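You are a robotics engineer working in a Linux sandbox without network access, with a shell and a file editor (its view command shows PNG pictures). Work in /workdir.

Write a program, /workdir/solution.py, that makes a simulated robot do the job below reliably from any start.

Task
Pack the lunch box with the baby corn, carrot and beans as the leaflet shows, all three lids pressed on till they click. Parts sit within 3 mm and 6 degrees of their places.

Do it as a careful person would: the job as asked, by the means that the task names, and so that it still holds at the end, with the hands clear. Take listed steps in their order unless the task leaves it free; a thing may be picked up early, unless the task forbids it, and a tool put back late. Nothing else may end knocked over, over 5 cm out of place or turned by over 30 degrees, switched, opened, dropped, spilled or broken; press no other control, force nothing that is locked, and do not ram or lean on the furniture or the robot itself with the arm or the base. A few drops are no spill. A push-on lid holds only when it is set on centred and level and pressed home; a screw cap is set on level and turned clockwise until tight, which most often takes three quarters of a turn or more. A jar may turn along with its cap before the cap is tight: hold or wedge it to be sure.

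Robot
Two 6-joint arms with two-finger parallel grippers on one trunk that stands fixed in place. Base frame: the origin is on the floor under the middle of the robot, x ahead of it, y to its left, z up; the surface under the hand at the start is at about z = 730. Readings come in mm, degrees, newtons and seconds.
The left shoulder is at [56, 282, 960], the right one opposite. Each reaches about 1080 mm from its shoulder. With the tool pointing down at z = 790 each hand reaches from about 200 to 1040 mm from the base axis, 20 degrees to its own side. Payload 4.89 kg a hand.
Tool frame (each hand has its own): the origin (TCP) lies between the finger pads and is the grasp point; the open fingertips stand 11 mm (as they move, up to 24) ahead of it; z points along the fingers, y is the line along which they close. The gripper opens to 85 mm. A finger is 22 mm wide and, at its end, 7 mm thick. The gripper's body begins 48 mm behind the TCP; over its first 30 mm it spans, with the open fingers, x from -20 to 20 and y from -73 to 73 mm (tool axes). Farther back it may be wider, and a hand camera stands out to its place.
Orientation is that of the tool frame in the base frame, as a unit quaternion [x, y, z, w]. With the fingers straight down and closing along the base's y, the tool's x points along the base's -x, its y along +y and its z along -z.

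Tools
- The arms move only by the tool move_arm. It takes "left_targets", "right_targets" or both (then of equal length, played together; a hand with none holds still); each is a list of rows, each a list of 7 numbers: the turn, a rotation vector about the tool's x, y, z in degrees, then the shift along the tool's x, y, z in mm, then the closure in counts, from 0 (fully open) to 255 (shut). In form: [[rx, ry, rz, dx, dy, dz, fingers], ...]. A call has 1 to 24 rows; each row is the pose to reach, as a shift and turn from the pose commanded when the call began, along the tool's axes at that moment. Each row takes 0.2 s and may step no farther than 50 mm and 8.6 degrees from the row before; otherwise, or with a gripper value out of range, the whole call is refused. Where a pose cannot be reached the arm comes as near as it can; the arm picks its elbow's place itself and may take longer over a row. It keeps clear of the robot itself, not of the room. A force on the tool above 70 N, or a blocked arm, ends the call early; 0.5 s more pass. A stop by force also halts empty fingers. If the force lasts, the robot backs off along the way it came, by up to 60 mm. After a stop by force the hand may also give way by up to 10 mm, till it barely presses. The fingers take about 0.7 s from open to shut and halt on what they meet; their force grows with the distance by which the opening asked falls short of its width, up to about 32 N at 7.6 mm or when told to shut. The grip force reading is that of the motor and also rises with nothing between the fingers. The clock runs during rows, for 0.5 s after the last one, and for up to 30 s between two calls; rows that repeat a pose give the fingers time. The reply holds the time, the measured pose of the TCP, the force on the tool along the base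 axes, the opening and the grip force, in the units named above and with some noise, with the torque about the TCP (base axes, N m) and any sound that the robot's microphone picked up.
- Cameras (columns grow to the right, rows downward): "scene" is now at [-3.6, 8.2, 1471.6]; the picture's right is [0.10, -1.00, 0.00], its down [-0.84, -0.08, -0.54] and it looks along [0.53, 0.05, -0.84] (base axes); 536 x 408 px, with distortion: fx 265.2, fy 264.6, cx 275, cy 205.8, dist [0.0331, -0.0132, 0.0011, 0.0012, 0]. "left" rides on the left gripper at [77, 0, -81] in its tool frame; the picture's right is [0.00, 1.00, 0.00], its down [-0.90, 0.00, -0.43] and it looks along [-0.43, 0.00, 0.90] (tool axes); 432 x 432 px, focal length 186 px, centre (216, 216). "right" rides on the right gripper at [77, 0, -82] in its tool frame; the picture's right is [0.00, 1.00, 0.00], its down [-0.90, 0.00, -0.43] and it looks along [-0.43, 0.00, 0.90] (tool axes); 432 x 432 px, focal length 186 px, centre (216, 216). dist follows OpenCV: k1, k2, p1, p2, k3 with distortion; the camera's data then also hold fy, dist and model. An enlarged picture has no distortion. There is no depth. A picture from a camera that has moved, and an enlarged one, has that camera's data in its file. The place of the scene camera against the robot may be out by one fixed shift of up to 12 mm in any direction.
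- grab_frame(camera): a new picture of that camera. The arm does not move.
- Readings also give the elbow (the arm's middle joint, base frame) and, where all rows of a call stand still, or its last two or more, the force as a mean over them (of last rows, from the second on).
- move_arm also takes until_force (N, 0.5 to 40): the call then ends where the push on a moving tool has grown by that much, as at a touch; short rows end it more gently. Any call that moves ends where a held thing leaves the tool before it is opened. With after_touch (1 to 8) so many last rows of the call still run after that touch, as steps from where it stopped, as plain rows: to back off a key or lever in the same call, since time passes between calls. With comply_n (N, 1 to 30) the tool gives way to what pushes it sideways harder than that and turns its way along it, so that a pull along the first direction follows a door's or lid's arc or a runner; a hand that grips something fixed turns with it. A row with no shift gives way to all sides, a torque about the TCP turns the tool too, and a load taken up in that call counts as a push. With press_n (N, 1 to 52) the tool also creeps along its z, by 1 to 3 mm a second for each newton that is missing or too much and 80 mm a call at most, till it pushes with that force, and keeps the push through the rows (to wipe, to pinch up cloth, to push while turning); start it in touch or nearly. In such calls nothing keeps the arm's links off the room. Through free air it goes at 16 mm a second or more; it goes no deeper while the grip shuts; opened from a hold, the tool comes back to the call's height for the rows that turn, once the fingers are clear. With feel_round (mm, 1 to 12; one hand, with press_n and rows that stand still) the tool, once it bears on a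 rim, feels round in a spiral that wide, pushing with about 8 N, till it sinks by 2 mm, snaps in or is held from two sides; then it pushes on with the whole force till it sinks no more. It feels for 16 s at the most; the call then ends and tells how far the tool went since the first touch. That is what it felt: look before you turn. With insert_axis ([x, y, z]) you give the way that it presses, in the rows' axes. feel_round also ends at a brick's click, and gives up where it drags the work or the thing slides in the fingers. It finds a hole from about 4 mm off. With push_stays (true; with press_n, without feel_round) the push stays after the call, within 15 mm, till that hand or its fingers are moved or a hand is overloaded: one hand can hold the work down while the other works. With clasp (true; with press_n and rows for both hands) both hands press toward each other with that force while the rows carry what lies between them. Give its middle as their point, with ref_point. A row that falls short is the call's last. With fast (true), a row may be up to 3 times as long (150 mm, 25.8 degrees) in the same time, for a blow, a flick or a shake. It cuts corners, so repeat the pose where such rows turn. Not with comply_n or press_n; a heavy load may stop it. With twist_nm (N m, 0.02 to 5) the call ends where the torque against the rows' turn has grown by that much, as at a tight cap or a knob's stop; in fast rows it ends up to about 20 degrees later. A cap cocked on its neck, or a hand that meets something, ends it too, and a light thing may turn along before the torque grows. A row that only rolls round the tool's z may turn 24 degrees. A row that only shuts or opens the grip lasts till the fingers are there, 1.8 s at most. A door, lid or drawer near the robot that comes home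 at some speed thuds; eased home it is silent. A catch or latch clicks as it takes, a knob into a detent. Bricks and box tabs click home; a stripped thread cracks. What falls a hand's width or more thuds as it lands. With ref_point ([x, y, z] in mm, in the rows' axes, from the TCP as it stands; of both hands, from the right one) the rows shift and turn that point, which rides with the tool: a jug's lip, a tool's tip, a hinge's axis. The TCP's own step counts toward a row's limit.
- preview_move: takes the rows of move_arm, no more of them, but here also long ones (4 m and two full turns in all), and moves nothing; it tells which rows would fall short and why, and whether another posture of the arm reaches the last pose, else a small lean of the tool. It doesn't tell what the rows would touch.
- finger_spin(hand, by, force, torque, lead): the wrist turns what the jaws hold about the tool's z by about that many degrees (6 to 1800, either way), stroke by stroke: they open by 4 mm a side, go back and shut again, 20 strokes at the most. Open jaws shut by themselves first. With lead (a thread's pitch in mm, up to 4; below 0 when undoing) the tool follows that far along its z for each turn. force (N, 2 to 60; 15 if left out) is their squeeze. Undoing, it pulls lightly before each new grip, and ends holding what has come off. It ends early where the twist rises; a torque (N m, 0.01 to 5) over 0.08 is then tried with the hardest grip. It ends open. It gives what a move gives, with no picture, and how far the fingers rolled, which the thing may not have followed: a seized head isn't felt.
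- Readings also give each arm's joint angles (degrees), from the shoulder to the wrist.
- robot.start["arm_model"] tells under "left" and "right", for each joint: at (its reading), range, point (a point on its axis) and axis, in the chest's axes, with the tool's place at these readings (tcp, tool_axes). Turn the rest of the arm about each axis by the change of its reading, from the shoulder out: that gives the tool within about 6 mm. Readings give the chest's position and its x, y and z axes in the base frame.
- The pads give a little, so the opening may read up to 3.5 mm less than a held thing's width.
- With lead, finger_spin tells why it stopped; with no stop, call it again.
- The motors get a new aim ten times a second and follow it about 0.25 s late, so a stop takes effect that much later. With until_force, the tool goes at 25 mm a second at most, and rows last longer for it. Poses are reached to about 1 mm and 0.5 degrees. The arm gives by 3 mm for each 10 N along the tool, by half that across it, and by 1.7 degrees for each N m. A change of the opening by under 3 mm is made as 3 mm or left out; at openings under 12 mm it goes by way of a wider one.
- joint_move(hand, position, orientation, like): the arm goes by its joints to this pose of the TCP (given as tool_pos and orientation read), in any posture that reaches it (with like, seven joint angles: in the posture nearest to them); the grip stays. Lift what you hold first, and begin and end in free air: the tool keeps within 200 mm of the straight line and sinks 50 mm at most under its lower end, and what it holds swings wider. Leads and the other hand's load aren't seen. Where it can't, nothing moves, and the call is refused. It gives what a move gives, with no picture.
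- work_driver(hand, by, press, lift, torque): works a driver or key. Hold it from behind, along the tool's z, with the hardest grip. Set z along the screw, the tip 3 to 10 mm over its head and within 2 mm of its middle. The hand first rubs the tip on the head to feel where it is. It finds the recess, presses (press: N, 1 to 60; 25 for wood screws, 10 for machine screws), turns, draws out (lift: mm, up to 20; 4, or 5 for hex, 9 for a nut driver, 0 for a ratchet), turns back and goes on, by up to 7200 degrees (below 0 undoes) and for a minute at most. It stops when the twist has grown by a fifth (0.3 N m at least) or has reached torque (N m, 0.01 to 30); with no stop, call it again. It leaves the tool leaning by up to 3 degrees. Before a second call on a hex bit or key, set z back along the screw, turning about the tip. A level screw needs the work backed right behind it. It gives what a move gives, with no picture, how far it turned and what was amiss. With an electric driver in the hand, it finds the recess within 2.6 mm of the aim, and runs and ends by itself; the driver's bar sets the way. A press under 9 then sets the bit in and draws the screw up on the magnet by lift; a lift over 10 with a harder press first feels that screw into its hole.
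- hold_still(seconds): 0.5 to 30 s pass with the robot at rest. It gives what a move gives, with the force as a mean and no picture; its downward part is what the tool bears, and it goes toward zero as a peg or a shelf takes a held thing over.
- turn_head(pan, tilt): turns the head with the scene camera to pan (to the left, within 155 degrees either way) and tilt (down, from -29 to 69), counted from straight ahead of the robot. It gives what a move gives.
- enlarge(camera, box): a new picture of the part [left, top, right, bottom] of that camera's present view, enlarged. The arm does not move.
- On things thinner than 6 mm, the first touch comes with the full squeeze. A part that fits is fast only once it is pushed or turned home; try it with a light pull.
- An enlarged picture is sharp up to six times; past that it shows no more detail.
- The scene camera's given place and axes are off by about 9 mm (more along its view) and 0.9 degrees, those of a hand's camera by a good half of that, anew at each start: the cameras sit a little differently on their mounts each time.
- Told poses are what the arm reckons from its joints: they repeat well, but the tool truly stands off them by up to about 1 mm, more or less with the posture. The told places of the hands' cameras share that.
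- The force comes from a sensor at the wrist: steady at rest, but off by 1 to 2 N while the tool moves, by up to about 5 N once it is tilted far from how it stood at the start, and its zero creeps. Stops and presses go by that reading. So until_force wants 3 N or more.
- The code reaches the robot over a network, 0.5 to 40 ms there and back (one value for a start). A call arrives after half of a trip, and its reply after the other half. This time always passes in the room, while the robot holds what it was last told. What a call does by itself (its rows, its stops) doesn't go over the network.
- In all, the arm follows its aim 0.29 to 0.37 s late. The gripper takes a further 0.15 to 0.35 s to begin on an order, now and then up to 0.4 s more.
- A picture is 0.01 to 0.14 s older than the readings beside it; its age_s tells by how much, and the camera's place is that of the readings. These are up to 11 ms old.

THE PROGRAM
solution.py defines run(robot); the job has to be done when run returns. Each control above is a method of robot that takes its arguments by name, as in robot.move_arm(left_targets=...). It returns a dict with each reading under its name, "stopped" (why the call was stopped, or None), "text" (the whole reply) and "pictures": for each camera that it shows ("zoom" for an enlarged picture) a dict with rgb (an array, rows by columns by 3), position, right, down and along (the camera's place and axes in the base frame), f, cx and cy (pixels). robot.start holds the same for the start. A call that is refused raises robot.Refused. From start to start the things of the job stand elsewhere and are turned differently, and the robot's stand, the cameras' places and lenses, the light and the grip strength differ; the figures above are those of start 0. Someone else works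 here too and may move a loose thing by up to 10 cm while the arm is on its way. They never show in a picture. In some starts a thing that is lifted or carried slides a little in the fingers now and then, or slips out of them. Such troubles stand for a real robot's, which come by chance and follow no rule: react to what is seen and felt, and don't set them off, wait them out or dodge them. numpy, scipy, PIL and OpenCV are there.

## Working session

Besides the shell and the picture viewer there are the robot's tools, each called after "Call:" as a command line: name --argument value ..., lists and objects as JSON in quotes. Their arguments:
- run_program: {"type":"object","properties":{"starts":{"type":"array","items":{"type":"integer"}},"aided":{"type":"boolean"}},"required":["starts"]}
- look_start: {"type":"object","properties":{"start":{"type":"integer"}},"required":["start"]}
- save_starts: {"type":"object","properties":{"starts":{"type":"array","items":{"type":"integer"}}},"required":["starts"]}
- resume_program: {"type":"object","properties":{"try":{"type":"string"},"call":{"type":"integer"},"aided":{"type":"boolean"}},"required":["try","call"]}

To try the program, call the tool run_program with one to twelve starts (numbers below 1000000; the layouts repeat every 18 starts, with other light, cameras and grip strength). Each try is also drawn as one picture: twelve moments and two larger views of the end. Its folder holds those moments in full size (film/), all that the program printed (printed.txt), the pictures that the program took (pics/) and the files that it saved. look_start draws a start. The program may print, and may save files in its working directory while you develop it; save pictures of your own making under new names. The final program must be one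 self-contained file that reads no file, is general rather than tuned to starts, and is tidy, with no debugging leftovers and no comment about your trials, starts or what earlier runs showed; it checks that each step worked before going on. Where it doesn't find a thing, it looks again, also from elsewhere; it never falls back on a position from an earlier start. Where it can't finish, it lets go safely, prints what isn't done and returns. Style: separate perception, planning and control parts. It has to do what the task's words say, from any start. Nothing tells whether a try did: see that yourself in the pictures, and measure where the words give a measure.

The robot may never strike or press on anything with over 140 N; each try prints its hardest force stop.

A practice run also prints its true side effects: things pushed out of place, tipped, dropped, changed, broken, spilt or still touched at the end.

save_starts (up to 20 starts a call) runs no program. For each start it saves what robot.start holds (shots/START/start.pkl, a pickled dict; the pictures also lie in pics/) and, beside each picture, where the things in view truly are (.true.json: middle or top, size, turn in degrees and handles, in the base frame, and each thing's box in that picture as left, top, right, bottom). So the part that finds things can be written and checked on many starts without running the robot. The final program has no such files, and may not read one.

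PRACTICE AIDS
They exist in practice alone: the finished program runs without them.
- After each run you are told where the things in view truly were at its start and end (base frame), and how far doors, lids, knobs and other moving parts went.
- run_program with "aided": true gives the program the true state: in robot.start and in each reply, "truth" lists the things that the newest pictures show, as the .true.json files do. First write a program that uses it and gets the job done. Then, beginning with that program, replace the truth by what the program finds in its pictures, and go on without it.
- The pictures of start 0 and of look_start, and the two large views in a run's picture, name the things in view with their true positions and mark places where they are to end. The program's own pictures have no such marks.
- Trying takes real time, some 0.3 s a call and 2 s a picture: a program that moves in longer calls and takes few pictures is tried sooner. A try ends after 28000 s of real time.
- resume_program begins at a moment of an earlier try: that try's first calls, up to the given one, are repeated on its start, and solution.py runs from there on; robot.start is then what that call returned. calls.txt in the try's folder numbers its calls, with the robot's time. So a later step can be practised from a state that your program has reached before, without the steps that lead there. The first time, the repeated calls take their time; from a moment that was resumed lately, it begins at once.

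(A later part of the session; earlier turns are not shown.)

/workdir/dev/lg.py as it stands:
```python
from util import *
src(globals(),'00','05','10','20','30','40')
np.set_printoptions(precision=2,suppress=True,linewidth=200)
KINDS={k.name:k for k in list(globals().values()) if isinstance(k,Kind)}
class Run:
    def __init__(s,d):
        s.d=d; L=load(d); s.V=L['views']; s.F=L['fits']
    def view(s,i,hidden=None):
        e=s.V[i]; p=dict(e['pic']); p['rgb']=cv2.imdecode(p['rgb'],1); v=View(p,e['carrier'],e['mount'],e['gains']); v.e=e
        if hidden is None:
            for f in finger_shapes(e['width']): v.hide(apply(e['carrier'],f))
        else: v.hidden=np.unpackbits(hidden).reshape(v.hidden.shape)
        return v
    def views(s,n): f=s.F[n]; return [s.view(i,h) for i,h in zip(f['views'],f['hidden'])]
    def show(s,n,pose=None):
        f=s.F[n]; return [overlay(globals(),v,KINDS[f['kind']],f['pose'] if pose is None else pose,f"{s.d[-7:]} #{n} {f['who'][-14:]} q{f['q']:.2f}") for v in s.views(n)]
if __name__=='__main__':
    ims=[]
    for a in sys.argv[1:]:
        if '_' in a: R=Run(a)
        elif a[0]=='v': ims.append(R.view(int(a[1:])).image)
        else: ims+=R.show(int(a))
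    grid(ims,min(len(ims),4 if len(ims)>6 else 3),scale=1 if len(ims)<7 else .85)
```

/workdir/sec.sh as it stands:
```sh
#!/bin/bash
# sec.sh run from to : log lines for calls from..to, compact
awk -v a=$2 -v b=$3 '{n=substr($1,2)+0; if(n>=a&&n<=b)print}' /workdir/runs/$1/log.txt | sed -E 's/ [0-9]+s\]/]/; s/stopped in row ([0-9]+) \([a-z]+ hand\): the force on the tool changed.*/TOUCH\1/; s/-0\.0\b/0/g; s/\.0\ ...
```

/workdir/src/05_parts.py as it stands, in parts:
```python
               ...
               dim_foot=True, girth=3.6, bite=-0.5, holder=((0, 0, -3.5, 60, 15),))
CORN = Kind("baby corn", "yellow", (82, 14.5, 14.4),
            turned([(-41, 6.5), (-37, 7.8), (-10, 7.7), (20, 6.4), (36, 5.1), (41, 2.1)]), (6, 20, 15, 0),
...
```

```bash
cd /workdir; ./sec.sh 017_start2 386 440 200 | grep -v "settle 3\|rub"; ./sec.sh 017_start4 360 400 200| grep -v "settle 3"; cd dev; python lg.py 017_start2 201 202 203 204 205 206
```

```text
[386] r seat/probe 8 [473.6,-205,801.7,-91.8,0.2,-0.1] F [0.4,0.2,0.5] T [0.01,0.01,0.03] w 40.3 32 TOUCH3
[388] r seat/probe 8 [474,-204.5,801.7,-91.8,0.2,-0.1] F [0.4,-0.2,0.7] T [0.05,0.03,0.03] w 40.3 32.3 TOUCH3
[390] r seat/probe 8 [473.9,-204.7,801.7,-91.8,0.2,-0.1] F [0.5,0.4,0.7] T [-0.03,0.04,0.03] w 40.3 32.2 TOUCH3
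[390] PRINT Trying again: the sauce pot lid does not go in
[391] r recover 3 [473.9,-204.7,801.7,-91.8,0.2,-0.1] F [0,0.2,-0.2] T [-0.03,0.01,0.03] w 40.3 31.8 
[392] r recover 4 [474,-204.7,845.1,-91.8,0.2,-0.1] F [0,0,-0.2] T [-0.02,-0.01,0.02] w 40.3 31.8 
[393] r travel 4 [472.4,-259.7,844.7,-91.7,0,-0.2] F [0.1,0.6,0] T [-0.08,0.01,0.03] w 40.3 32.3 
[394] fit #205 check_hold sauce pot lid [472.4,-260,823.8,-91.7,-0.3,0] d [0.1,0,0,0,0,0] q 0.84 ERR [0.4,0,-0.2] -147 1
[395] fit #206 check_base sauce pot [476.5,-213.9,757.5,-91.6,0,0] d [8,2.7,0,0,0,0] q 1 ERR [0.5,0.1,0.5] 100 0
[396] r move 4 [476.2,-212.7,844.8,-91.8,0.4,-0.1] F [-0.1,-0.5,-0.4] T [0.07,-0.03,0.02] w 40.3 32.3 
[397] r seat 4 [476.6,-212.7,800.2,-91.8,0.4,-0.1] F [0.1,0.3,0.5] T [-0.03,0,0.03] w 40.3 32.1 
[398] SETTLE 1 [-1.02,0.05,-0.7,-0.19,0.12,-0.09] [-0.01,-0.13,0,0.13,0.12,-0.09]
[399] r seat/probe 8 [476.6,-213.6,796.3,-91.5,0.4,-0.1] F [0.3,-0.1,0.9] T [0.03,0.03,0.03] w 40.3 32.8 TOUCH6
[401] r seat/probe 4 [476.5,-213.3,796.3,-91.5,0.4,-0.1] F [0.2,0.1,1.1] T [0.01,0,0.02] w 40.3 31.5 TOUCH3
[403] r seat/probe 4 [476.4,-213.3,796.1,-91.5,0.4,-0.1] F [0.5,-0.3,0.6] T [0.05,0.02,0.03] w 40.3 32.2 TOUCH3
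[405] r seat/probe 4 [476.1,-213.8,796,-91.5,0.4,-0.1] F [0.3,-0.1,0.8] T [0.01,0.01,0.01] w 40.3 32.2 TOUCH3
[405] PRINT Trying again: the sauce pot lid does not go in
[406] r recover 3 [476.1,-213.8,796,-91.5,0.4,-0.1] F [0.2,0,0.5] T [-0.02,0.04,0.02] w 40.3 32 
[407] r recover 4 [476.2,-213.7,844.7,-91.5,0.4,-0.1] F [0.3,0,-0.3] T [-0.01,0.04,0.02] w 40.3 31.3 
[408] r travel 4 [474.7,-267.8,844.7,-91.5,0.1,-0.1] F [0.1,0.5,0] T [-0.07,0.03,0.04] w 40.3 32.2 
[409] fit #207 check_hold sauce pot lid [474.7,-268.1,823.8,-91.5,-0.3,0] d [0.1,0,0,0,0,0] q 0.6 ERR [0.7,-0.1,-0.2] -147 2
[410] fit #208 check_base sauce pot [476.8,-217.6,757.5,-91.6,0,0] d [3.7,0.4,0,0,0,0] q 1 ERR [-0.2,0.4,0.5] 100 0
[411] r move 4 [476.8,-216.7,844.9,-91.5,0.6,-0.1] F [-0.1,-0.4,-0.4] T [0.08,-0.03,0.02] w 40.3 32.2 
[412] r seat 4 [476.4,-216.4,800.6,-91.5,0.6,-0.1] F [0.2,0.1,0.2] T [-0.03,0.01,0.05] w 40.3 32.5 
[419] SETTLE 7 [-0.92,-0.36,-0.3,0.13,0.28,-0.09] [0.18,-0.23,0.4,0.13,0.12,-0.09]
[420] r seat/probe 8 [476.9,-217.9,800.4,-91.4,0.2,-0.1] F [0.4,-0.5,0.3] T [-0.01,0.05,0.03] w 40.3 32 TOUCH3
[422] r seat/probe 7 [476.8,-217.8,800.1,-91.5,0.4,-0.1] F [0,-1,0.6] T [0.04,-0.03,0.02] w 40.3 31.8 TOUCH3
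[424] r seat/probe 7 [477.1,-217,796.3,-91.5,0.4,-0.1] F [0.3,0.1,0.3] T [0,0.01,0.05] w 40.3 32.2 TOUCH5
[426] r seat/probe 4 [476.7,-217.5,796.2,-91.4,0.4,-0.1] F [0.5,-0.1,0.5] T [0.01,0.03,0.02] w 40.3 32.6 TOUCH3
[426] PRINT Trying again: the sauce pot lid does not go in
[427] r recover 3 [476.7,-217.5,796.2,-91.4,0.4,-0.1] F [0.2,0,0.1] T [-0.01,0.04,0.03] w 40.3 32.1 
[428] r recover 4 [476.9,-217.7,844.9,-91.4,0.4,-0.1] F [0.2,0,-0.6] T [0.01,0.05,0] w 40.3 32.2 
[428] PRINT Not done sauce pot lid
[429] r park/travel 14 [479.9,-439.3,1030,0.2,0.1,0.1] F [0.2,0.5,-0.1] T [-0.05,0.06,0.02] w 40.3 32.3 
[429] END cpu 35.570469316
[360] r travel 11 [401.4,-268.5,798.1,-39.9,0.4,0.1] F [-0.3,-0.2,0.1] T [0.04,-0.02,0.02] w 53.6 0.1 
[361] r probe 7 [401.6,-268.8,769.9,-39.9,0.4,0.1] F [-0.2,-0.7,0.4] T [0.09,-0.05,0.02] w 53.6 0.1 
[362] r grip 1 [401.7,-268.8,770.1,-39.9,0.4,0.1] F [-0.2,-0.3,0.9] T [0.04,-0.05,0.02] w 40.7 30.5 
[363] r travel 12 [421.6,-150.1,846.4,-90.3,0.2,-0.1] F [0.3,-0.3,0.2] T [0.03,0.01,0.02] w 40.5 30.8 
[364] fit #206 check_hold sauce pot lid [421.7,-151.4,824.3,-90.2,-0.1,-0.2] d [0.1,0.1,0,0,0,0] q 1 ERR [-1.3,-0.4,-0.7] -144 0
[365] fit #207 check_base sauce pot [422.1,-97.2,757.5,-90.1,0,0] d [-0.2,0,0,0,0,0] q 1 ERR [-0.9,-0.2,0.5] -113 0
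[366] r move 4 [420.5,-95.4,846.8,-90.3,0.7,-0.1] F [0,-0.8,0.2] T [0.11,-0.02,0.02] w 40.5 30.8 
[367] r seat 4 [421.4,-95.1,803.5,-90.3,0.7,-0.1] F [0.2,-0.2,0.6] T [0.03,0.01,0.03] w 40.5 30.8 
[372] SETTLE 5 [-0.91,-0.55,1.39,-0.27,0.33,-0.08] [-0.11,0.15,2,-0.11,-0.08,0]
[373] r seat/probe 8 [422.4,-96.1,802,-90.2,0.3,0] F [0.6,-0.8,0.2] T [0.1,0.05,0] w 40.5 30.8 TOUCH4
[374] r seat/rub 23 [421.7,-95.8,801.5,-90.2,0.3,0] F [0.2,-0.6,0.2] T [0.07,0.04,0.02] w 40.5 30.2 
[375] r seat/probe 7 [421.7,-95.9,797.8,-90.2,0.3,0] F [0.3,-0.3,0.8] T [0.04,0.02,0.01] w 40.5 30.5 TOUCH4
[376] r seat/rub 23 [421.5,-95.8,797.7,-90.1,0.4,-0.1] F [-0.4,-0.4,2.5] T [0.06,-0.03,0.02] w 40.5 30.7 
[377] r seat/probe 4 [421.7,-95.8,797.7,-90.2,0.3,0] F [0.2,-0.3,0.5] T [0.07,-0.02,0] w 40.5 30.7 TOUCH3
[378] r seat/rub 23 [421.8,-96,797.7,-90.2,0.4,0.1] F [-0.4,0,2.6] T [0.01,0.04,0.03] w 40.5 30.9 
[379] r seat/probe 4 [421.8,-96,797.7,-90.2,0.3,0] F [0.7,0.1,0.8] T [-0.02,0.06,0.01] w 40.5 31 TOUCH3
[379] PRINT Trying again: the sauce pot lid does not go in
[380] r recover 3 [421.8,-96,797.7,-90.2,0.3,0] F [0.5,0.3,0.4] T [-0.04,0.06,0.01] w 40.5 30.9 
[381] r recover 4 [421.8,-96.1,845.3,-90.2,0.3,0] F [0.3,0.4,0.1] T [-0.04,0.03,0.01] w 40.5 30.7 
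[382] r travel 4 [420.3,-149.6,844.6,-90.2,0.3,0] F [0.3,0.3,-0.1] T [-0.03,0.05,0.01] w 40.5 30.5 
[383] fit #208 check_hold sauce pot lid [420.4,-150.8,822.5,-90.1,0.1,-0.1] d [0,0,0,0,0,0] q 1 ERR [-0.6,-0.8,-0.5] -144 0
[384] fit #209 check_base sauce pot [423.7,-102.6,757.5,-90.1,0,0] d [5.3,1.6,0,0,0,0] q 1 ERR [-1.3,-0.6,0.5] -112 0
[385] r move 4 [422.2,-100.3,844.7,-90.2,0.8,0.2] F [0.2,-0.5,0] T [0.07,0.02,0.03] w 40.5 30.8 
[386] r seat 4 [422.6,-100.3,801.6,-90.2,0.6,-0.1] F [-0.2,0.6,0.3] T [-0.09,-0.03,0.03] w 40.5 30.6 
[392] SETTLE 6 [-1,-0.91,-0.51,-0.11,0.17,-0.08] [-0.11,0.19,0.6,-0.11,0.25,0]
[393] r seat/probe 8 [423.5,-101.4,802.5,-90.2,0.6,-0.2] F [-0.1,-0.3,0.7] T [0,-0.04,0.02] w 40.5 31 TOUCH3
[394] r seat/rub 23 [422.8,-100.9,801,-90.2,0.6,-0.2] F [0.3,-0.3,0.7] T [-0.01,0.06,0.03] w 40.5 30.7 
[395] r seat/probe 7 [422.7,-100.7,797.5,-90.2,0.6,-0.2] F [0.3,0.2,0.7] T [-0.03,0.01,0.01] w 40.5 31.2 TOUCH5
[396] r seat/rub 23 [422.3,-100.6,797.4,-90.2,0.7,-0.1] F [0.1,0,3.6] T [0.02,0.01,0.01] w 40.5 30.6 
[397] r seat/probe 4 [422.6,-100.6,797.4,-90.2,0.6,-0.2] F [0.6,0,0.5] T [0.04,0.04,0.01] w 40.5 30.5 TOUCH3
[398] r seat/rub 23 [422.4,-100.7,797.4,-90.1,0.6,-0.2] F [-0.5,-0.9,3.6] T [0.07,0.01,0.02] w 40.5 30.6 
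[399] r seat/probe 4 [422.7,-100.7,797.2,-90.2,0.6,-0.2] F [0.1,-0.2,1.2] T [0.05,0.04,0.03] w 40.5 30.2 TOUCH3
[399] PRINT Trying again: the sauce pot lid does not go in
[400] r recover 3 [422.9,-100.6,797.3,-90.2,0.6,-0.2] F [0.2,-0.1,0.5] T [0.02,0.02,0.03] w 40.5 30.7 
```

View /workdir/tmp/a.png

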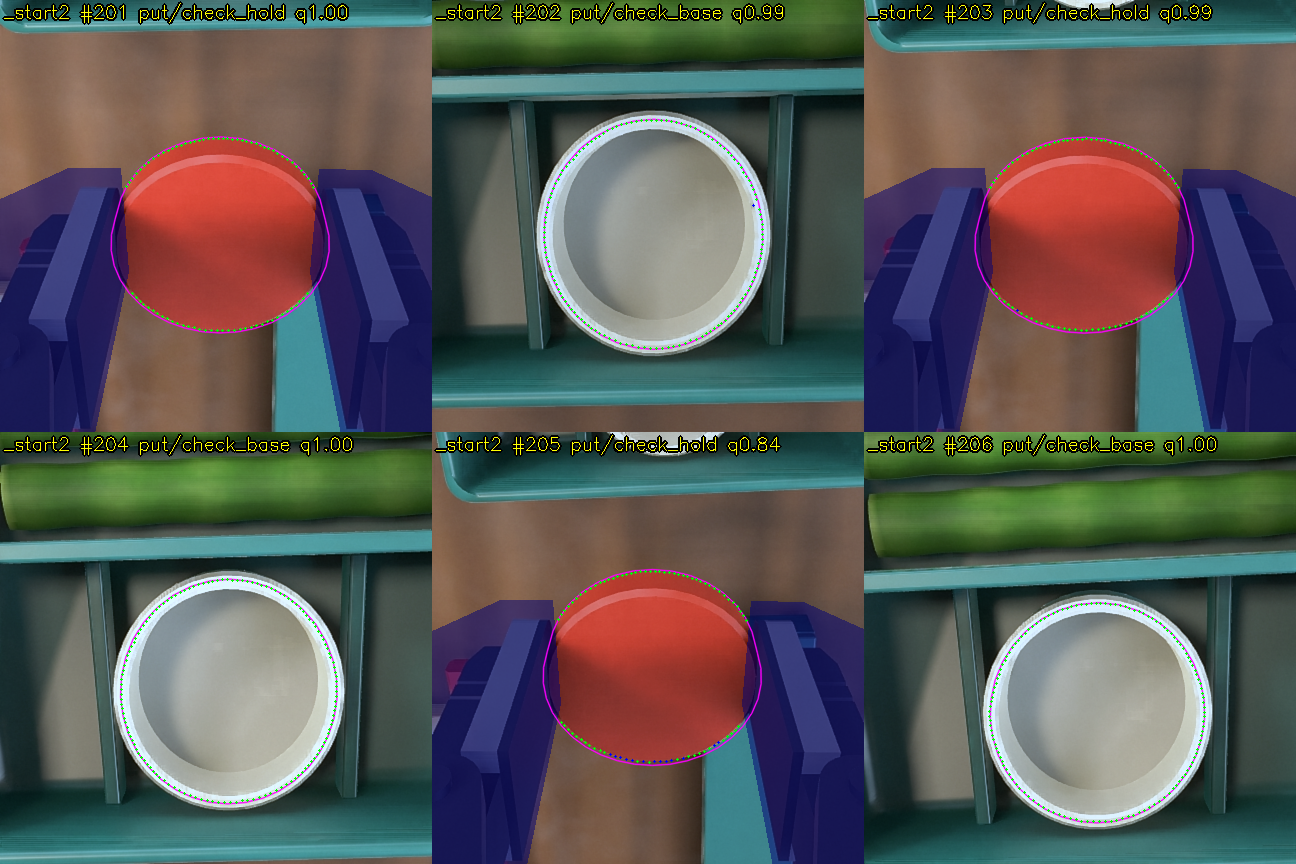

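```bash
cd /workdir; ./sec.sh 017_start8 378 500 200 | grep -v "settle 3\|travel"
```

```text
[378] r press 5 [572.3,-20.4,832.1,90.2,-0.1,0.1] F [0.8,0.2,-0.6] T [-0.03,0.11,-0.01] w 19.4 0 
[378] PLACED box lid [-0.2,-0.1,0,0.1,0,0]
[378] ===== chopstick [0,4.7,3.5,180]
[382] recognise #214 inspect/sight chopstick [506.4,-296.5,758.5,-91.3,4.4,0] d [1.1,-1.8,5,178,4.4,0] q 0.86 ERR [1.4,-1.5,4.5] -90 0
[384] fit #215 inspect chopstick [505.1,-295.1,755,-90.1,0.5,0.1] d [-1.1,-1.4,-3.5,1.2,-3.9,0] q 0.72 ERR [0.1,-0.1,1] -90 0
[384] recognise #216 inspect chopstick [505.1,-295,755,-90.1,0.4,0] d [-1.4,-1.4,-3.5,1.2,0.4,0] q 0.75 ERR [0.1,0,1] -90 0
[385] preview right hand would fall short: row 5,6 (row 5: joint 6 at its end (1 is at the shoulder); short by 1 mm and 93 degrees; another posture of the arm 
[386] preview right hand would fall short: row 5,6 (row 5: joint 6 at its end (1 is at the shoulder); short by 1 mm and 94 degrees; another posture of the arm 
[387] GRASP chopstick [505.1,-295,755,-90.1,0.4,0] hold [0,0,-22.2,0,0,0] 18.5 -6.5
[389] r probe 7 [505.1,-295.6,776.8,-90.2,0.4,-0.2] F [0.4,0.4,0.6] T [-0.04,0.05,-0.02] w 18 0 
[390] r grip 1 [505,-295.3,779.7,-90,0.4,-0.2] F [-0.1,-0.6,7.6] T [0.06,0.07,0] w 0 27.1 
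[391] r grip 1 [505,-295.3,780,-90,0.6,-0.4] F [0.8,-0.4,0.5] T [0.1,0.13,0] w 18 0 
[391] PRINT Trying again: the fingers missed the chopstick
[392] r recover 4 [504.1,-295.4,845,-90,0.5,-0.2] F [0.7,0.2,-0.8] T [-0.02,0.11,-0.02] w 18 0.1 
[395] recognise #217 inspect/sight chopstick [495.1,-296.4,759,-91.2,4.9,0] d [-1.4,-2,4.1,178.1,4.9,0] q 0.85 ERR [2.1,-1.4,6] -90 90
[397] fit #218 inspect chopstick [493.1,-294.8,754.7,-89.6,0.4,0.1] d [-1.2,-2,-4.4,1.7,-4.5,0] q 0.78 ERR [0.1,0.2,1.7] -90 90
[397] recognise #219 inspect chopstick [493.1,-294.8,754.7,-89.6,0.3,0] d [-1.6,-2,-4.4,1.7,0.3,0] q 0.78 ERR [0.1,0.2,1.7] -90 90
[398] preview right hand would fall short: row 5,6 (row 5: joint 6 at its end (1 is at the shoulder); short by 1 mm and 93 degrees; another posture of the arm 
[399] preview right hand would fall short: row 5,6 (row 5: joint 6 at its end (1 is at the shoulder); short by 1 mm and 93 degrees; another posture of the arm 
[400] GRASP chopstick [493.1,-294.8,754.7,-89.6,0.4,0.1] hold [0,0,-22.2,0,0,0] 18.5 -6.5
[402] r probe 7 [492.1,-295.3,776.7,-89.4,0.4,-0.1] F [0.2,0.1,0] T [0.01,0.04,0.01] w 18 0 
[403] r grip 1 [492.1,-295.4,776.7,-89.4,0.4,-0.1] F [0,-0.1,0.1] T [0.03,0,0.01] w 6.5 32.6 
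[405] fit #220 check_hold chopstick [602.3,-19.9,844.3,-90,0,0] d [0.2,-0.1,0,-0.1,0,0] q 1 ERR [0.3,0.1,1.3] -90 91
[406] fit #221 check_base box lid [573.3,-22.5,791.5,88.2,0,0] d [-2.3,-0.4,0,-1.9,0,0] q 0.69 ERR [0.3,-2.5,-0.5] -90 0
[407] r move 4 [568.4,-22.5,866.7,-91.5,0.2,0] F [0.9,-0.1,-0.1] T [0.01,0.13,-0.02] w 6.5 33.6 
[408] r move 3 [568.2,-22.4,839.5,-91.5,0.2,0] F [0.3,0.6,0.5] T [-0.08,0.05,0] w 6.5 33.1 
[409] r probe 3 [568.3,-22.4,827.8,-91.5,0.2,0] F [0.3,-0.1,-0.3] T [0.01,0.03,-0.04] w 6.5 33.6 
[410] r grip 1 [568.3,-22.4,827.8,-91.5,0.2,0] F [0.7,0,0] T [-0.01,0.08,-0.03] w 10.1 0 
[413] fit #222 check_place chopstick [568.4,-22.1,795,-91.6,0,0] d [-0.2,-0.2,0,0.2,0,0] q 0.89 ERR [0.4,-0.1,0] -92 90
[413] PLACED chopstick [-0.2,-0.2,0,0.2,0,0]
[413] ===== chopstick [0,-4.7,3.5,180]
[416] recognise #223 inspect/sight chopstick [466.4,-296.3,758.9,-91.2,4.3,0] d [-0.3,-1.8,5.4,178.1,4.3,0] q 0.87 ERR [1.4,-1.3,4.9] -90 0
[418] fit #224 inspect chopstick [464.7,-294.8,754.9,-90,0.3,0.1] d [-1.1,-1.7,-4.2,1.2,-4,0] q 0.72 ERR [-0.3,0.2,0.9] -90 0
[418] recognise #225 inspect chopstick [464.7,-294.8,754.8,-90,0.2,0] d [-1.5,-1.7,-4.1,1.2,0.2,0] q 0.73 ERR [-0.3,0.2,0.8] -90 0
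[419] preview right hand would fall short: row 5,6 (row 5: joint 6 at its end (1 is at the shoulder); short by 1 mm and 93 degrees; another posture of the arm 
[420] preview right hand would fall short: row 5,6 (row 5: joint 6 at its end (1 is at the shoulder); short by 1 mm and 93 degrees; another posture of the arm 
[421] GRASP chopstick [464.7,-294.8,754.8,-90,0.2,0] hold [0,0,-22.2,0,0,0] 18.5 -6.5
[423] r probe 7 [464.3,-294.8,777,-90,0.3,0] F [0.2,-0.1,0.2] T [0.01,0.03,0] w 18.7 0 
[424] r grip 1 [464.7,-294.8,780.4,-90,0.4,0.1] F [-1,-0.2,10.2] T [0.14,0.04,-0.02] w 0 23.6 
[425] r grip 1 [464.7,-294.7,780.6,-90,0.3,0] F [0.3,-0.4,-0.1] T [0.06,0.03,-0.03] w 18 0 
[425] PRINT Trying again: the fingers missed the chopstick
[426] r recover 4 [464.5,-294.9,845,-90,0.3,0] F [0.7,-0.3,-0.2] T [0.06,0.1,-0.04] w 18 0.1 
[429] recognise #226 inspect/sight chopstick [463.7,-296.8,759,-90.9,4.9,0] d [1,-2,4.2,178.4,4.9,0] q 0.85 ERR [2.7,-1.8,6] -90 90
[431] fit #227 inspect chopstick [461.8,-295,754.5,-89.4,0.1,0.1] d [-1.4,-2,-4.7,1.5,-4.8,0] q 0.7 ERR [0.8,0,1.5] -90 90
[431] recognise #228 inspect chopstick [461.8,-294.9,754.4,-89.4,0,0] d [-1.8,-2,-4.6,1.5,0,0] q 0.71 ERR [0.8,0.1,1.4] -90 90
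[432] preview right hand would fall short: row 5,6 (row 5: joint 6 at its end (1 is at the shoulder); short by 3 mm and 92 degrees; another posture of the arm 
[433] preview right hand would fall short: row 5,6 (row 5: joint 6 at its end (1 is at the shoulder); short by 3 mm and 92 degrees; another posture of the arm 
[434] GRASP chopstick [461.8,-294.9,754.4,-89.4,0,0] hold [0,0,-22.2,0,0,0] 18.5 -6.5
[436] r probe 7 [461.3,-295.3,776.7,-89.5,-0.2,-0.1] F [0.6,-0.1,0.4] T [0.03,0.07,-0.01] w 18.4 0.1 
[437] r grip 1 [461.2,-295.3,776.7,-89.5,-0.2,-0.1] F [0.6,0,0.6] T [0.02,0.07,-0.01] w 6.5 33.4 
[439] fit #229 check_hold chopstick [612,-23.8,844.8,-91.6,0.4,-0.2] d [0.1,-0.2,0,-0.2,0,0] q 1 ERR [0,0.2,0.8] -92 90
[440] fit #230 check_base box lid [573.3,-22.5,791.5,88.3,0,0] d [0,0,0,0.1,0,0] q 0.59 ERR [0.3,-2.5,-0.5] -90 0
[441] r move 4 [577.2,-22.9,867.3,-91.5,-0.4,-0.2] F [1.4,0.2,-0.3] T [0,0.19,-0.03] w 6.5 33.1 
[442] r move 3 [577.3,-22.8,839.8,-91.5,-0.3,-0.3] F [0.5,-0.1,0.3] T [0.01,0.07,0] w 6.5 33.2 
[443] r probe 3 [577.4,-22.9,828.2,-91.5,-0.3,-0.3] F [0.6,0,0.1] T [0.02,0.06,-0.01] w 6.5 33.2 
[444] r grip 1 [577.4,-22.9,828.2,-91.5,-0.3,-0.3] F [0.5,0.4,0.2] T [-0.03,0.06,0] w 10.1 0.1 
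[447] fit #231 check_place chopstick [577,-22.4,795,-91.8,0,0] d [-0.2,-1,0,-0.1,0,0] q 0.8 ERR [0,0.6,0] -92 90
[447] PLACED chopstick [-0.2,-1,0,-0.1,0,0]
[447] ===== chopstick cover [0,0,6.5,0]
[450] recognise #232 inspect/sight chopstick cover [623.7,-277.9,749.8,92.7,0.6,0] d [1.5,1.7,0.8,-2.3,0.6,0] q 1
[452] fit #233 inspect chopstick cover [623.8,-277.9,749.8,92.9,0.3,0.3] d [0,-0.1,0,0.2,-0.4,0.3] q 1
[452] recognise #234 inspect chopstick cover [623.8,-277.9,749.8,92.9,0.3,0.3] d [0,-0.1,0,0.2,0.3,0.3] q 1
[453] preview right hand would fall short: row 5,6 (row 5: joint 6 at its end (1 is at the shoulder); short by 2 mm and 92 degrees; another posture of the arm 
[454] GRASP chopstick cover [623.8,-277.9,749,92.9,0,0] hold [0,0,-18.5,-180,0,0] 47.6 -6.5
[456] r probe 7 [622.7,-277.9,767.1,-87,0.3,-0.2] F [0.7,-0.3,0.3] T [0.07,0.07,-0.02] w 47.2 0.1 
[457] r grip 1 [622.6,-277.9,767.2,-87,0.3,-0.2] F [0.3,-0.1,0.3] T [0.03,0.02,-0.02] w 35.6 33.8 
[460] fit #235 check_hold chopstick cover [477.9,-20.2,828.2,-91.9,0.3,-0.2] d [0.6,0.1,0,-0.2,0,0] q 1
[461] fit #236 check_base box lid [573,-19.7,791.5,88.3,0,0] d [2.8,0.4,0,0,0,0] q 0.67 ERR [0,0.3,-0.5] -90 0
[462] r move 5 [572.5,-19.3,846.3,88.4,-0.1,0.1] F [0.1,0.1,-0.3] T [-0.02,0.01,-0.01] w 35.6 33.6 
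[463] r seat 2 [572.4,-19.4,832,88.4,-0.1,0.1] F [0.4,0.7,0.4] T [-0.09,0.06,-0.01] w 35.6 33.7 
[466] SETTLE 3 [-0.14,0.52,-0.2,-0.09,-0.41,0.08] [-0.12,-0.18,0.2,-0.09,0.08,-0.09]
[467] r seat/probe 12 [573.2,-19.1,827.1,88.4,0.3,0] F [0.7,-0.3,0.4] T [0.08,0.11,0] w 35.6 33.6 TOUCH7
[468] r seat/rub 23 [572.9,-19.3,827,88.4,0.2,0.1] F [0.2,0.1,3.5] T [0.05,0.11,0] w 35.6 33.2 
[469] r seat/probe 8 [572.8,-19.2,827.1,88.4,0.3,0] F [0.1,0.5,1.9] T [0.04,0.08,-0.01] w 35.6 33.2 TOUCH3
[470] r seat/rub 23 [573.4,-19.1,827,88.4,0.3,0] F [0.7,-1.1,2.8] T [0.02,0.09,-0.01] w 35.6 33.9 
[471] r seat/probe 8 [573.2,-19.1,827.1,88.4,0.3,0] F [0.4,0.9,0.3] T [-0.03,0.03,-0.04] w 35.6 33.4 TOUCH3
[472] r seat/rub 23 [573.3,-19.4,827.1,88.4,0.3,0] F [1.8,-0.6,2.9] T [0,0.09,-0.02] w 35.6 33.7 
[473] r seat/probe 8 [573.3,-19.4,827.1,88.4,0.3,0] F [1,0,1] T [0.03,0.08,-0.03] w 35.6 33.6 TOUCH3
[473] PRINT Trying again: the chopstick cover does not go in
[474] r recover 3 [573.3,-19.4,827.1,88.4,0.3,0] F [0.4,-0.1,0.7] T [0.04,0.06,-0.01] w 35.6 33.9 
[475] r recover 2 [573.2,-19.7,844.8,88.4,0.4,0.1] F [0.6,0.4,-0.6] T [-0.04,0.07,-0.02] w 35.6 33.3 
[477] fit #237 check_hold chopstick cover [477.4,-17.6,828.3,-91.7,0.6,-0.3] d [-0.1,0.1,0,0,0,0] q 1
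[478] fit #238 check_base box lid [573.2,-17.1,791.5,88.4,0,0] d [2.6,-0.1,0,0.1,0,0] q 0.66 ERR [0.2,1.9,-0.5] -90 0
[479] r move 5 [572.6,-17.3,846.1,88.4,0.2,0.2] F [-0.1,0.7,-0.4] T [-0.08,-0.01,0.01] w 35.6 33.7 
[480] r seat 2 [572.5,-17.2,832.3,88.4,0.2,0.2] F [0.8,0,0.2] T [0.04,0.1,0] w 35.6 33.9 
[482] SETTLE 2 [-0.49,0.56,0.1,-0.15,-0.08,0.24] [-0.07,0.07,-0.1,0.01,0,0]
[483] r seat/probe 12 [573.3,-16.9,827.1,88.5,0.2,0.1] F [0.2,0.5,0.5] T [-0.07,0.06,-0.01] w 35.6 34.6 TOUCH7
[484] r seat/rub 23 [572.8,-16.9,827.1,88.5,0.2,0.1] F [0,-1.6,3.3] T [0.03,0.06,0] w 35.6 33.2 
[485] r seat/probe 8 [572.8,-16.9,827.1,88.5,0.2,0.1] F [0.7,0.5,0.5] T [-0.01,0.06,-0.02] w 35.6 34.2 TOUCH3
[486] r seat/rub 23 [573.5,-17,827.1,88.5,0.2,0.1] F [0.9,-1.7,3.1] T [0.06,0.1,0] w 35.6 33.8 
[487] r seat/probe 8 [573.4,-17.1,827.1,88.5,0.2,0.1] F [0.8,0.4,0.3] T [0,0.09,-0.01] w 35.6 33.5 TOUCH3
[488] r seat/rub 23 [573.2,-17.2,827.1,88.5,0.2,0.1] F [1.4,-0.6,2.5] T [-0.03,0.08,-0.01] w 35.6 34.1 
[489] r seat/probe 8 [573.2,-17.2,827.1,88.5,0.2,0.1] F [0.5,0.5,0.2] T [-0.02,0.01,-0.02] w 35.6 33.9 TOUCH3
[489] PRINT Trying again: the chopstick cover does not go in
[490] r recover 3 [573.2,-17.2,827.1,88.5,0.2,0.1] F [0.2,-0.1,-0.2] T [0.01,0.05,-0.03] w 35.6 34 
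[491] r recover 2 [573.1,-16.6,845.1,88.5,0.2,0.1] F [0.5,-0.1,-0.9] T [0.01,0.07,-0.03] w 35.6 34.3 
[493] fit #239 check_hold chopstick cover [477.8,-15.6,828.1,-91.5,0.1,-0.1] d [0,0,0,0.1,0,0] q 1
[494] fit #240 check_base box lid [573.2,-17,791.5,88.4,0,0] d [0.2,0.1,0,0,0,0] q 0.64 ERR [0.2,2,-0.5] -90 0
[495] r move 5 [572.9,-17.1,846.3,88.5,0.2,0.1] F [0.2,-0.3,-0.7] T [0.03,0.04,-0.02] w 35.6 33.9 
[496] r seat 2 [572.9,-17,832.2,88.5,0.3,0] F [0.6,0,-0.1] T [0.01,0.09,0.01] w 35.6 34.5 
[497] SETTLE 1 [-0.44,0.12,0,0.04,0,0] [-0.04,0.03,0.3,0.04,-0.08,0.08]
[498] r seat/probe 12 [573,-16.5,827.1,88.5,0.2,0.1] F [0.6,0.4,0.5] T [-0.04,0.08,0] w 35.6 33.5 TOUCH7
[499] r seat/rub 23 [572.6,-16.9,827.1,88.5,0.2,0.1] F [0.7,-1,3.8] T [-0.07,0.16,0.01] w 35.6 34.2 
[500] r seat/probe 8 [572.5,-16.8,827.1,88.5,0.2,0.1] F [0.9,0.7,1.1] T [-0.05,0.09,-0.01] w 35.6 33.9 TOUCH3
```

```bash
cd /workdir/dev; python lg.py 017_start8 209 211 212 213 221 222 230 231 235 236 238; cp ../tmp/a.png ../tmp/b.png
```

```text
(no output)
```

View /workdir/tmp/b.png

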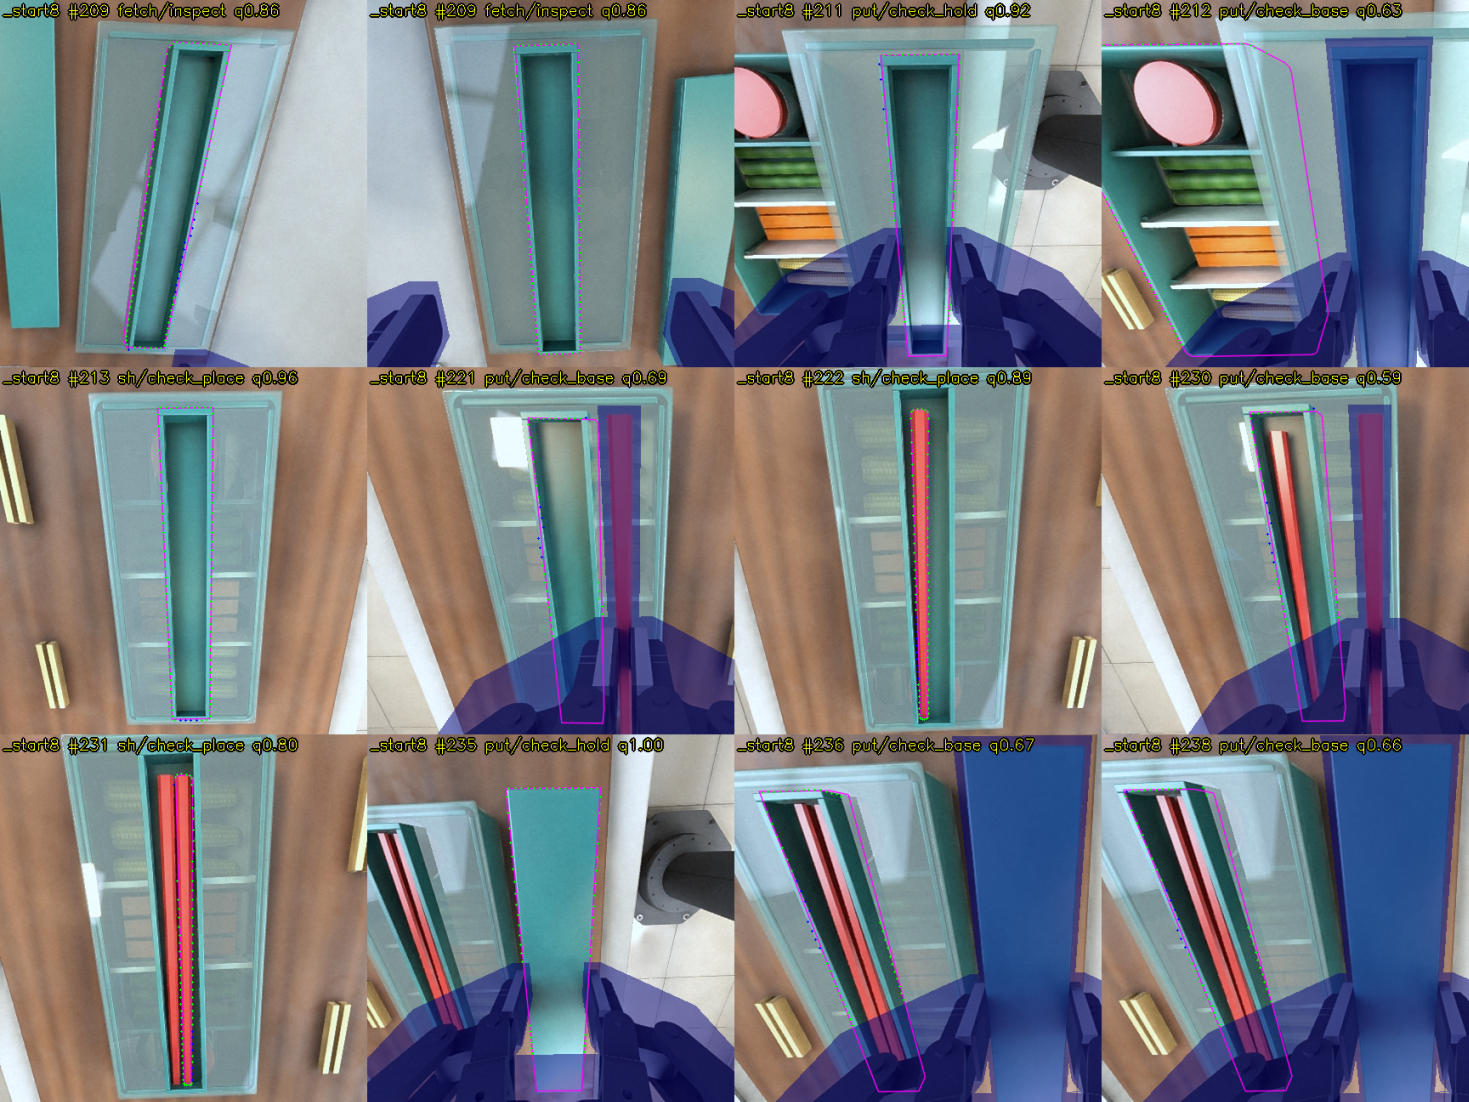

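```bash
cd /workdir; for s in 2 8 4 11; do echo == $s; awk '/===== baby/{p=1} /===== carrot/{p=0} p' runs/017_start$s/log.txt | grep -v "travel\|sight\|recognise\|check_base\|put/move\|preview" | sed -E 's/ [0-9]+s\]/]/; s/stopped in row ([0-9]+) \([a-z]+ hand\): the force on the tool changed.*/TOUCH\1/; s/-0\.0\b/0/g; s/\.0\b//g; s/, /,/g; s/  +/ /g; s/ T \[[^]]*\]//; s/baby corn//' | grep -v "fetch/probe" | cut -c1-150 | head -26; done
```

```text
== 2
[119] =====  [0,88.1,-10.8,0]
[125] fit #120 fetch/inspect  [551.9,137.5,749.1,-149.1,2.3,0.3] d [-1.4,-2.5,-7.1,-2.8,9,0] q 0.97 ERR [0.9,0.5,0.1] -149 1
[127] GRASP  [551.9,137.5,749.2,-149.1,0,0] hold [0,0,-21.6,-180,0,0] 26.4 -6.5
[130] l fetch/grip 1 [552.1,137.8,769.4,31,0.1,0.1] F [0.5,-0.1,0.8] w 14.4 20.4 
[133] fit #122 put/check_hold  [473.6,-31.9,822.7,-0.1,0.1,0] d [0.4,0,0,0.2,0,0] q 0.93 ERR [0.6,0.1,0.7] 0 2
[137] l put/probe 3 [473,-31.7,810.3,179.8,0,-0.1] F [0.6,-0.1,1.8] w 14.4 19.9 
[138] l put/grip 1 [472.9,-31.6,810.4,179.8,0,-0.1] F [0.4,-0.3,1.5] w 18.4 0.5 
[141] fit #124 finish/check_place  [472.6,-33.7,753.2,-0.6,0,0] d [-1,-1.9,0,-0.4,0,0] q 0.98 ERR [0.6,0.3,0.2] 0 1
[142] PLACED  [-0.9,-1.7,0,-0.4,0,0]
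[142] =====  [0,53.7,-10.8,0]
[147] fit #127 fetch/inspect  [698.3,7.8,737.6,79.2,1.5,0] d [0.3,-0.4,-0.9,-1,2.8,0] q 1 ERR [1.3,0.8,0.6] 79 44
[148] GRASP  [698.3,7.8,737.2,79.2,0,0] hold [0,0,-21.6,0,0,0] 21.4 -5.9
[151] l fetch/grip 1 [698.4,8.6,757.3,79.1,0,-0.2] F [0.7,0,1] w 14 18.5 
[153] fit #129 put/check_hold  [473.5,-66.3,823.3,0.1,0.1,0.2] d [-0.1,0.1,0,0.2,0,0] q 0.99 ERR [0.5,-0.3,0.3] 0 45
[157] l put/probe 3 [475,-66.7,800.7,-0.6,0.1,0.2] F [0.3,-0.7,0.6] w 14 18.3 
[158] l put/grip 1 [475.1,-66.7,800.7,-0.6,0.1,0.2] F [0.7,-0.4,0.3] w 18 0.1 
[161] fit #131 finish/check_place  [473.9,-70.7,753.2,-1.8,0,0] d [0.2,-4.4,0,-1.5,0,0] q 0.98 ERR [0.9,0.3,0.2] -2 44
[162] PLACED  [0.6,-2.2,0,-1.6,0,0]
[162] =====  [0,70.9,-10.8,0]
[167] fit #134 fetch/inspect  [643,232.1,748.6,56.3,0.8,-0.3] d [1,2.2,-6,-2.3,-7.1,0] q 0.96 ERR [1,1.1,-0.4] 56 1
[168] GRASP  [643,232.1,749.2,56.3,0,0] hold [0,0,-21.6,0,0,0] 26.4 -6.5
[171] l fetch/grip 1 [643.7,232.2,770.3,56.5,-0.2,0.1] F [0.5,-0.3,1.1] w 14 19 
[173] fit #136 put/check_hold  [473.1,-51.6,822.5,0.1,0.1,-0.1] d [-0.2,0,0,0.1,0,0] q 0.69 ERR [1.1,0.4,0.5] 0 1
[177] l put/probe 3 [475.1,-51.7,784.7,-0.5,-0.5,0] F [0.6,0.1,1] w 14 19.3 
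[178] l put/grip 1 [475.1,-51.7,784.7,-0.5,-0.3,0] F [0.8,0.2,1] w 18.4 0.1 
[181] fit #138 finish/check_place  [474,-51.3,753.2,-0.3,0,0] d [0,0.4,0,0.2,0,0] q 0.84 ERR [1,0.7,0.2] 0 1
== 8
[111] =====  [0,88.1,-10.8,0]
[117] fit #133 fetch/inspect  [677.3,235.4,749.2,152.3,2.3,0.1] d [-0.9,-1.6,-4.7,-1.7,5.8,0] q 0.99 ERR [0.3,0.4,0.2] 152 1
[118] GRASP  [677.3,235.4,749.2,152.3,0,0] hold [0,0,-21.6,0,0,0] 26.4 -6.5
[122] l fetch/grip 1 [677.3,235.7,770.7,152.3,-0.1,0] F [-0.1,-1.3,1.8] w 14.4 12.5 
[124] fit #135 put/check_hold  [573.6,67.8,823.4,0.3,0,0.1] d [0.3,0,0,0.1,0,0] q 0.86 ERR [0.6,-0.2,0.4] 0 1
[128] l put/probe 3 [573.6,67.9,811.6,-0.3,-0.2,0.1] F [0.7,-0.9,1.2] w 14.4 13.3 
[129] l put/grip 1 [573.5,67.9,811.5,-0.3,-0.2,0.1] F [0.4,-0.8,1.4] w 18.4 0 
[132] fit #137 finish/check_place  [572.4,67.8,753.2,-1.1,0,0] d [-1.1,-0.4,0,-0.9,0,0] q 0.97 ERR [0.4,0.8,0.2] -1 1
[133] PLACED  [-1,-0.7,0,-1,0,0]
[133] =====  [0,53.7,-10.8,0]
[138] fit #140 fetch/inspect  [477.3,280.2,749.3,15.7,1.2,-0.2] d [0.9,1.9,-5.5,-1.9,-6.3,0] q 0.95 ERR [0.3,0.2,0.3] 16 1
[139] GRASP  [477.3,280.2,749.2,15.7,0,0] hold [0,0,-21.6,0,0,0] 26.4 -6.2
[142] l fetch/grip 1 [477.6,280.3,770.6,15.5,0.1,-0.1] F [0.6,-0.9,0.4] w 14.4 12.7 
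[144] fit #142 put/check_hold  [573,34,822.9,0.4,-0.3,0] d [-0.2,0.1,0,0.2,0,0] q 0.9 ERR [0,0,-0.1] 1 1
[148] l put/probe 3 [574.4,34.1,802.5,-0.2,0.2,0] F [0.3,-0.7,0.8] w 14.4 12.2 
[149] l put/grip 1 [574.4,34.1,802.4,-0.2,0.2,0] F [0.5,-0.4,0.9] w 18.4 0.1 
[152] fit #144 finish/check_place  [573.3,29.3,753.2,-0.5,0,0] d [-0.3,-4.8,0,-0.4,0,0] q 0.76 ERR [0.3,0.3,0.2] -1 44
[153] PLACED  [-0.3,-5,0,-0.5,0,0]
[153] =====  [0,70.9,-10.8,0]
[158] fit #147 fetch/inspect  [724.5,414.7,738,160.3,0.8,0] d [0.2,0.5,1.1,-0.1,-0.2,0] q 0.99 ERR [0.5,0.7,1] 160 90
[159] GRASP  [724.5,414.7,737.2,160.3,0,0] hold [0,0,-21.6,0,0,0] 26.4 -6.3
[163] l fetch/grip 1 [725,414.6,758.6,160.2,0,0.1] F [-0.2,0.3,1.2] w 14 10 
[166] fit #149 put/check_hold  [574.1,51.6,823.4,-0.2,-0.1,-0.1] d [0.1,0.1,0,-0.2,0,0] q 0.7 ERR [0.1,0.6,0.4] 0 90
[170] l put/probe 3 [573.7,51.3,786.1,0,-0.1,-0.1] F [0.8,-0.1,0.6] w 14 12.3 
[171] l put/grip 1 [573.7,51.3,786.1,0,-0.1,-0.2] F [0.9,0.2,0.8] w 18 0.2 
[174] fit #151 finish/check_place  [574.5,48.2,753.2,-2,0,0] d [0.5,-3.2,0,-1.8,0,0] q 0.98 ERR [0.5,0.2,0.2] -2 90
== 4
[117] =====  [0,88.1,-10.8,0]
[123] fit #128 fetch/inspect  [351.9,213,748.7,59.1,0.5,-0.5] d [1.9,3.1,-8.9,-2.8,-9.5,0] q 0.7 ERR [-0.1,0,-0.3] 59 1
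[124] GRASP  [351.9,213,749.2,59.1,0,0] hold [0,0,-21.6,0,0,0] 26.4 -6.5
[127] l fetch/grip 1 [352.1,213.1,770.8,58.9,0,0] F [-0.1,-0.3,0.3] w 14.5 10 
[129] fit #130 put/check_hold  [422.3,68.7,823.8,0.2,0,0] d [-0.4,0,0,0.2,0,0] q 0.82 ERR [-0.7,-0.3,0.8] 0 1
[133] l put/probe 3 [423.7,69.4,811.8,-0.5,0,0] F [-0.3,0.5,0] w 14.5 9.9 
[134] l put/grip 1 [423.7,69.4,811.9,-0.5,0,0] F [-0.1,0.4,-0.2] w 18.4 0.1 
[137] fit #132 finish/check_place  [422.4,67.8,753.2,-6.3,0,0] d [-0.6,-0.7,0,-6.1,0,0] q 0.94 ERR [-0.6,-0.2,0.2] -6 1
[138] PLACED  [-0.6,-0.5,0,-6.2,0,0]
[138] =====  [0,53.7,-10.8,0]
[143] fit #135 fetch/inspect  [289,-45.4,749.5,82.4,2,-0.4] d [-1.8,2.7,-8.3,3,9.9,0] q 0.95 ERR [0,0.6,0.5] 82 1
[145] GRASP  [289,-45.4,749.2,82.4,0,0] hold [0,0,-21.6,-180,0,0] 26.4 -6.5
[148] l fetch/grip 1 [288.9,-45.1,771.1,-97.5,0,0] F [0.3,0.6,0.1] w 14 11.6 
[150] fit #137 put/check_hold  [420.9,34.5,822.8,-0.3,-0.2,0.1] d [-2.3,-0.1,0,-0.1,0,0] q 0.75 ERR [-0.1,-0.5,0.8] 0 1
[154] l put/probe 3 [424.6,34.5,802.7,179.9,0,0] F [0,-0.5,0.1] w 14 11.7 
[155] l put/grip 1 [424.6,34.5,802.8,-179.7,0,0] F [-0.1,-0.4,0.5] w 18.4 0 
[158] fit #139 finish/check_place  [421.2,34.4,753.2,0.3,0,0] d [-1.4,0.5,0,0.2,0,0] q 0.98 ERR [-0.8,-0.6,0.2] 0 1
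[159] PLACED  [-1.3,0.5,0,0.3,0,0]
[159] =====  [0,70.9,-10.8,0]
[165] fit #142 fetch/inspect  [537,361.7,748.5,105.5,2.3,0.5] d [1.3,-2.1,-5.9,2.7,-7.7,0] q 0.9 ERR [0,-0.3,-0.5] 106 1
[166] GRASP  [537,361.7,749.2,105.5,0,0] hold [0,0,-21.6,0,0,0] 26.4 -6.5
[169] l fetch/grip 1 [537.3,362.2,771.2,105.5,-0.1,-0.1] F [-0.6,-0.3,0.4] w 14.5 13.5 
[171] fit #144 put/check_hold  [421.7,50.7,822.9,0.5,0.1,-0.1] d [-0.2,-0.4,0,0.7,0,0] q 0.75 ERR [-0.3,-0.3,0.9] 0 2
[175] l put/probe 3 [422.6,51.8,785.9,-0.6,0,-0.1] F [0.6,0.1,-0.3] w 14.5 13.1 
[176] l put/grip 1 [422.6,51.7,785.8,-0.6,0,-0.1] F [-0.1,0.1,0.1] w 18.4 0.1 
[179] fit #146 finish/check_place  [421.8,48.5,753.2,-2.9,0,0] d [-0.9,-2.6,0,-2.8,0,0] q 0.62 ERR [-0.2,-0.5,0.2] -3 44
== 11
[123] =====  [0,88.1,-10.8,0]
[130] fit #130 fetch/inspect  [754.7,271.1,742.3,-155.5,-21.9,0.2] d [-1.7,-0.4,-7.3,-0.8,-8.4,0] q 0.55 ERR [-9.3,-6.9,-6.7] 26 1
[130] PRINT Trying again: the fingers cannot get at the 
[131] l recover/move 2 [769.7,333.1,890.2,25.1,-0.1,0] F [-0.5,0.1,0.2] w 85.1 0.1 
[141] PRINT Trying again: the  is not where it was
[142] l recover/move 2 [781.7,228.9,864.8,22.1,0,0.1] F [-0.2,0.5,0.3] w 85.1 0 
[147] fit #133 fetch/inspect  [765.4,278.9,740.9,26.1,-5.4,-0.2] d [0.9,-2.5,-0.3,2.1,0.1,0] q 0.29 ERR [1.4,0.9,-8.1] 26 1
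[148] GRASP  [764,278.5,749.2,26.1,0,0] hold [0,0,-21.6,0,0,0] 26.4 -6.5
[151] l fetch/grip 1 [763.9,278.5,770.7,26,-0.1,0.1] F [-0.3,0.2,0.9] w 14.4 14.1 
[153] fit #135 put/check_hold  [573,119,823.7,0.1,0.2,0.1] d [-0.1,0.2,0,0.2,0,0] q 0.87 ERR [0,0,0.7] 0 2
[157] l put/probe 3 [573,118.8,811.6,-0.6,-0.3,0.1] F [0,-0.1,0.7] w 14.4 14.2 
[158] l put/grip 1 [573,118.8,811.6,-0.6,-0.3,0.1] F [0.2,0,0.8] w 18.4 0.1 
[161] fit #137 finish/check_place  [572.2,108.8,753.2,-3.5,0,0] d [-1.1,-9.9,0,-3.3,0,0] q 0.19 ERR [-0.8,6.8,0.2] 8 179
[162] PLACED  [-0.9,-9.7,0,-3.4,0,0]
[162] =====  [0,53.7,-10.8,0]
[167] fit #140 fetch/inspect  [528.3,405.3,742.8,174.9,8,0] d [1.4,1.6,0.9,-0.1,6.8,0] q 0.53 ERR [1.3,0.3,-6.2] 175 1
[171] fit #143 fetch/inspect  [529.2,404.9,746.1,174.2,-5.9,0.1] d [4.3,0,1.8,-0.9,-0.5,0] q 0.7 ERR [2.2,-0.1,-2.9] 175 1
[172] GRASP  [527.6,405.3,749.2,174.9,0,0] hold [-24,0,-21.6,0,0,0] 26.4 -3.5
[176] l fetch/grip 1 [503.9,407.7,770.7,175,-0.2,-0.1] F [-0.6,0.5,0.8] w 12.3 7.4 
[179] l put/lay_aside/probe 5 [499.1,373.1,770.7,175,-0.2,-0.1] F [-0.2,0.3,0.8] w 12.3 7.7 
[180] l put/lay_aside/grip 1 [499.1,373.1,770.7,175,-0.2,-0.1] F [-0.1,0.4,0.9] w 22.8 0 
[180] PRINT Trying again: the  has to be taken afresh
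[181] l recover/move 4 [498.6,372.7,845.1,175,-0.1,-0.1] F [-0.5,0.2,-0.1] w 22.8 0 
[186] fit #146 fetch/inspect  [526.1,370.7,736.7,172.6,0.8,0.7] d [-6.7,-2.3,-18,-4.3,9.9,0] q 0.46 ERR [4.1,0.7,-12.3] 173 1
[187] GRASP  [522.2,370.8,749.2,173.2,0,0] hold [0,0,-21.6,-180,0,0] 26.4 -6.5
[190] l fetch/grip 1 [522,371.4,771,-6.9,0,-0.1] F [0,0.4,0.8] w 14.4 13.8 
```

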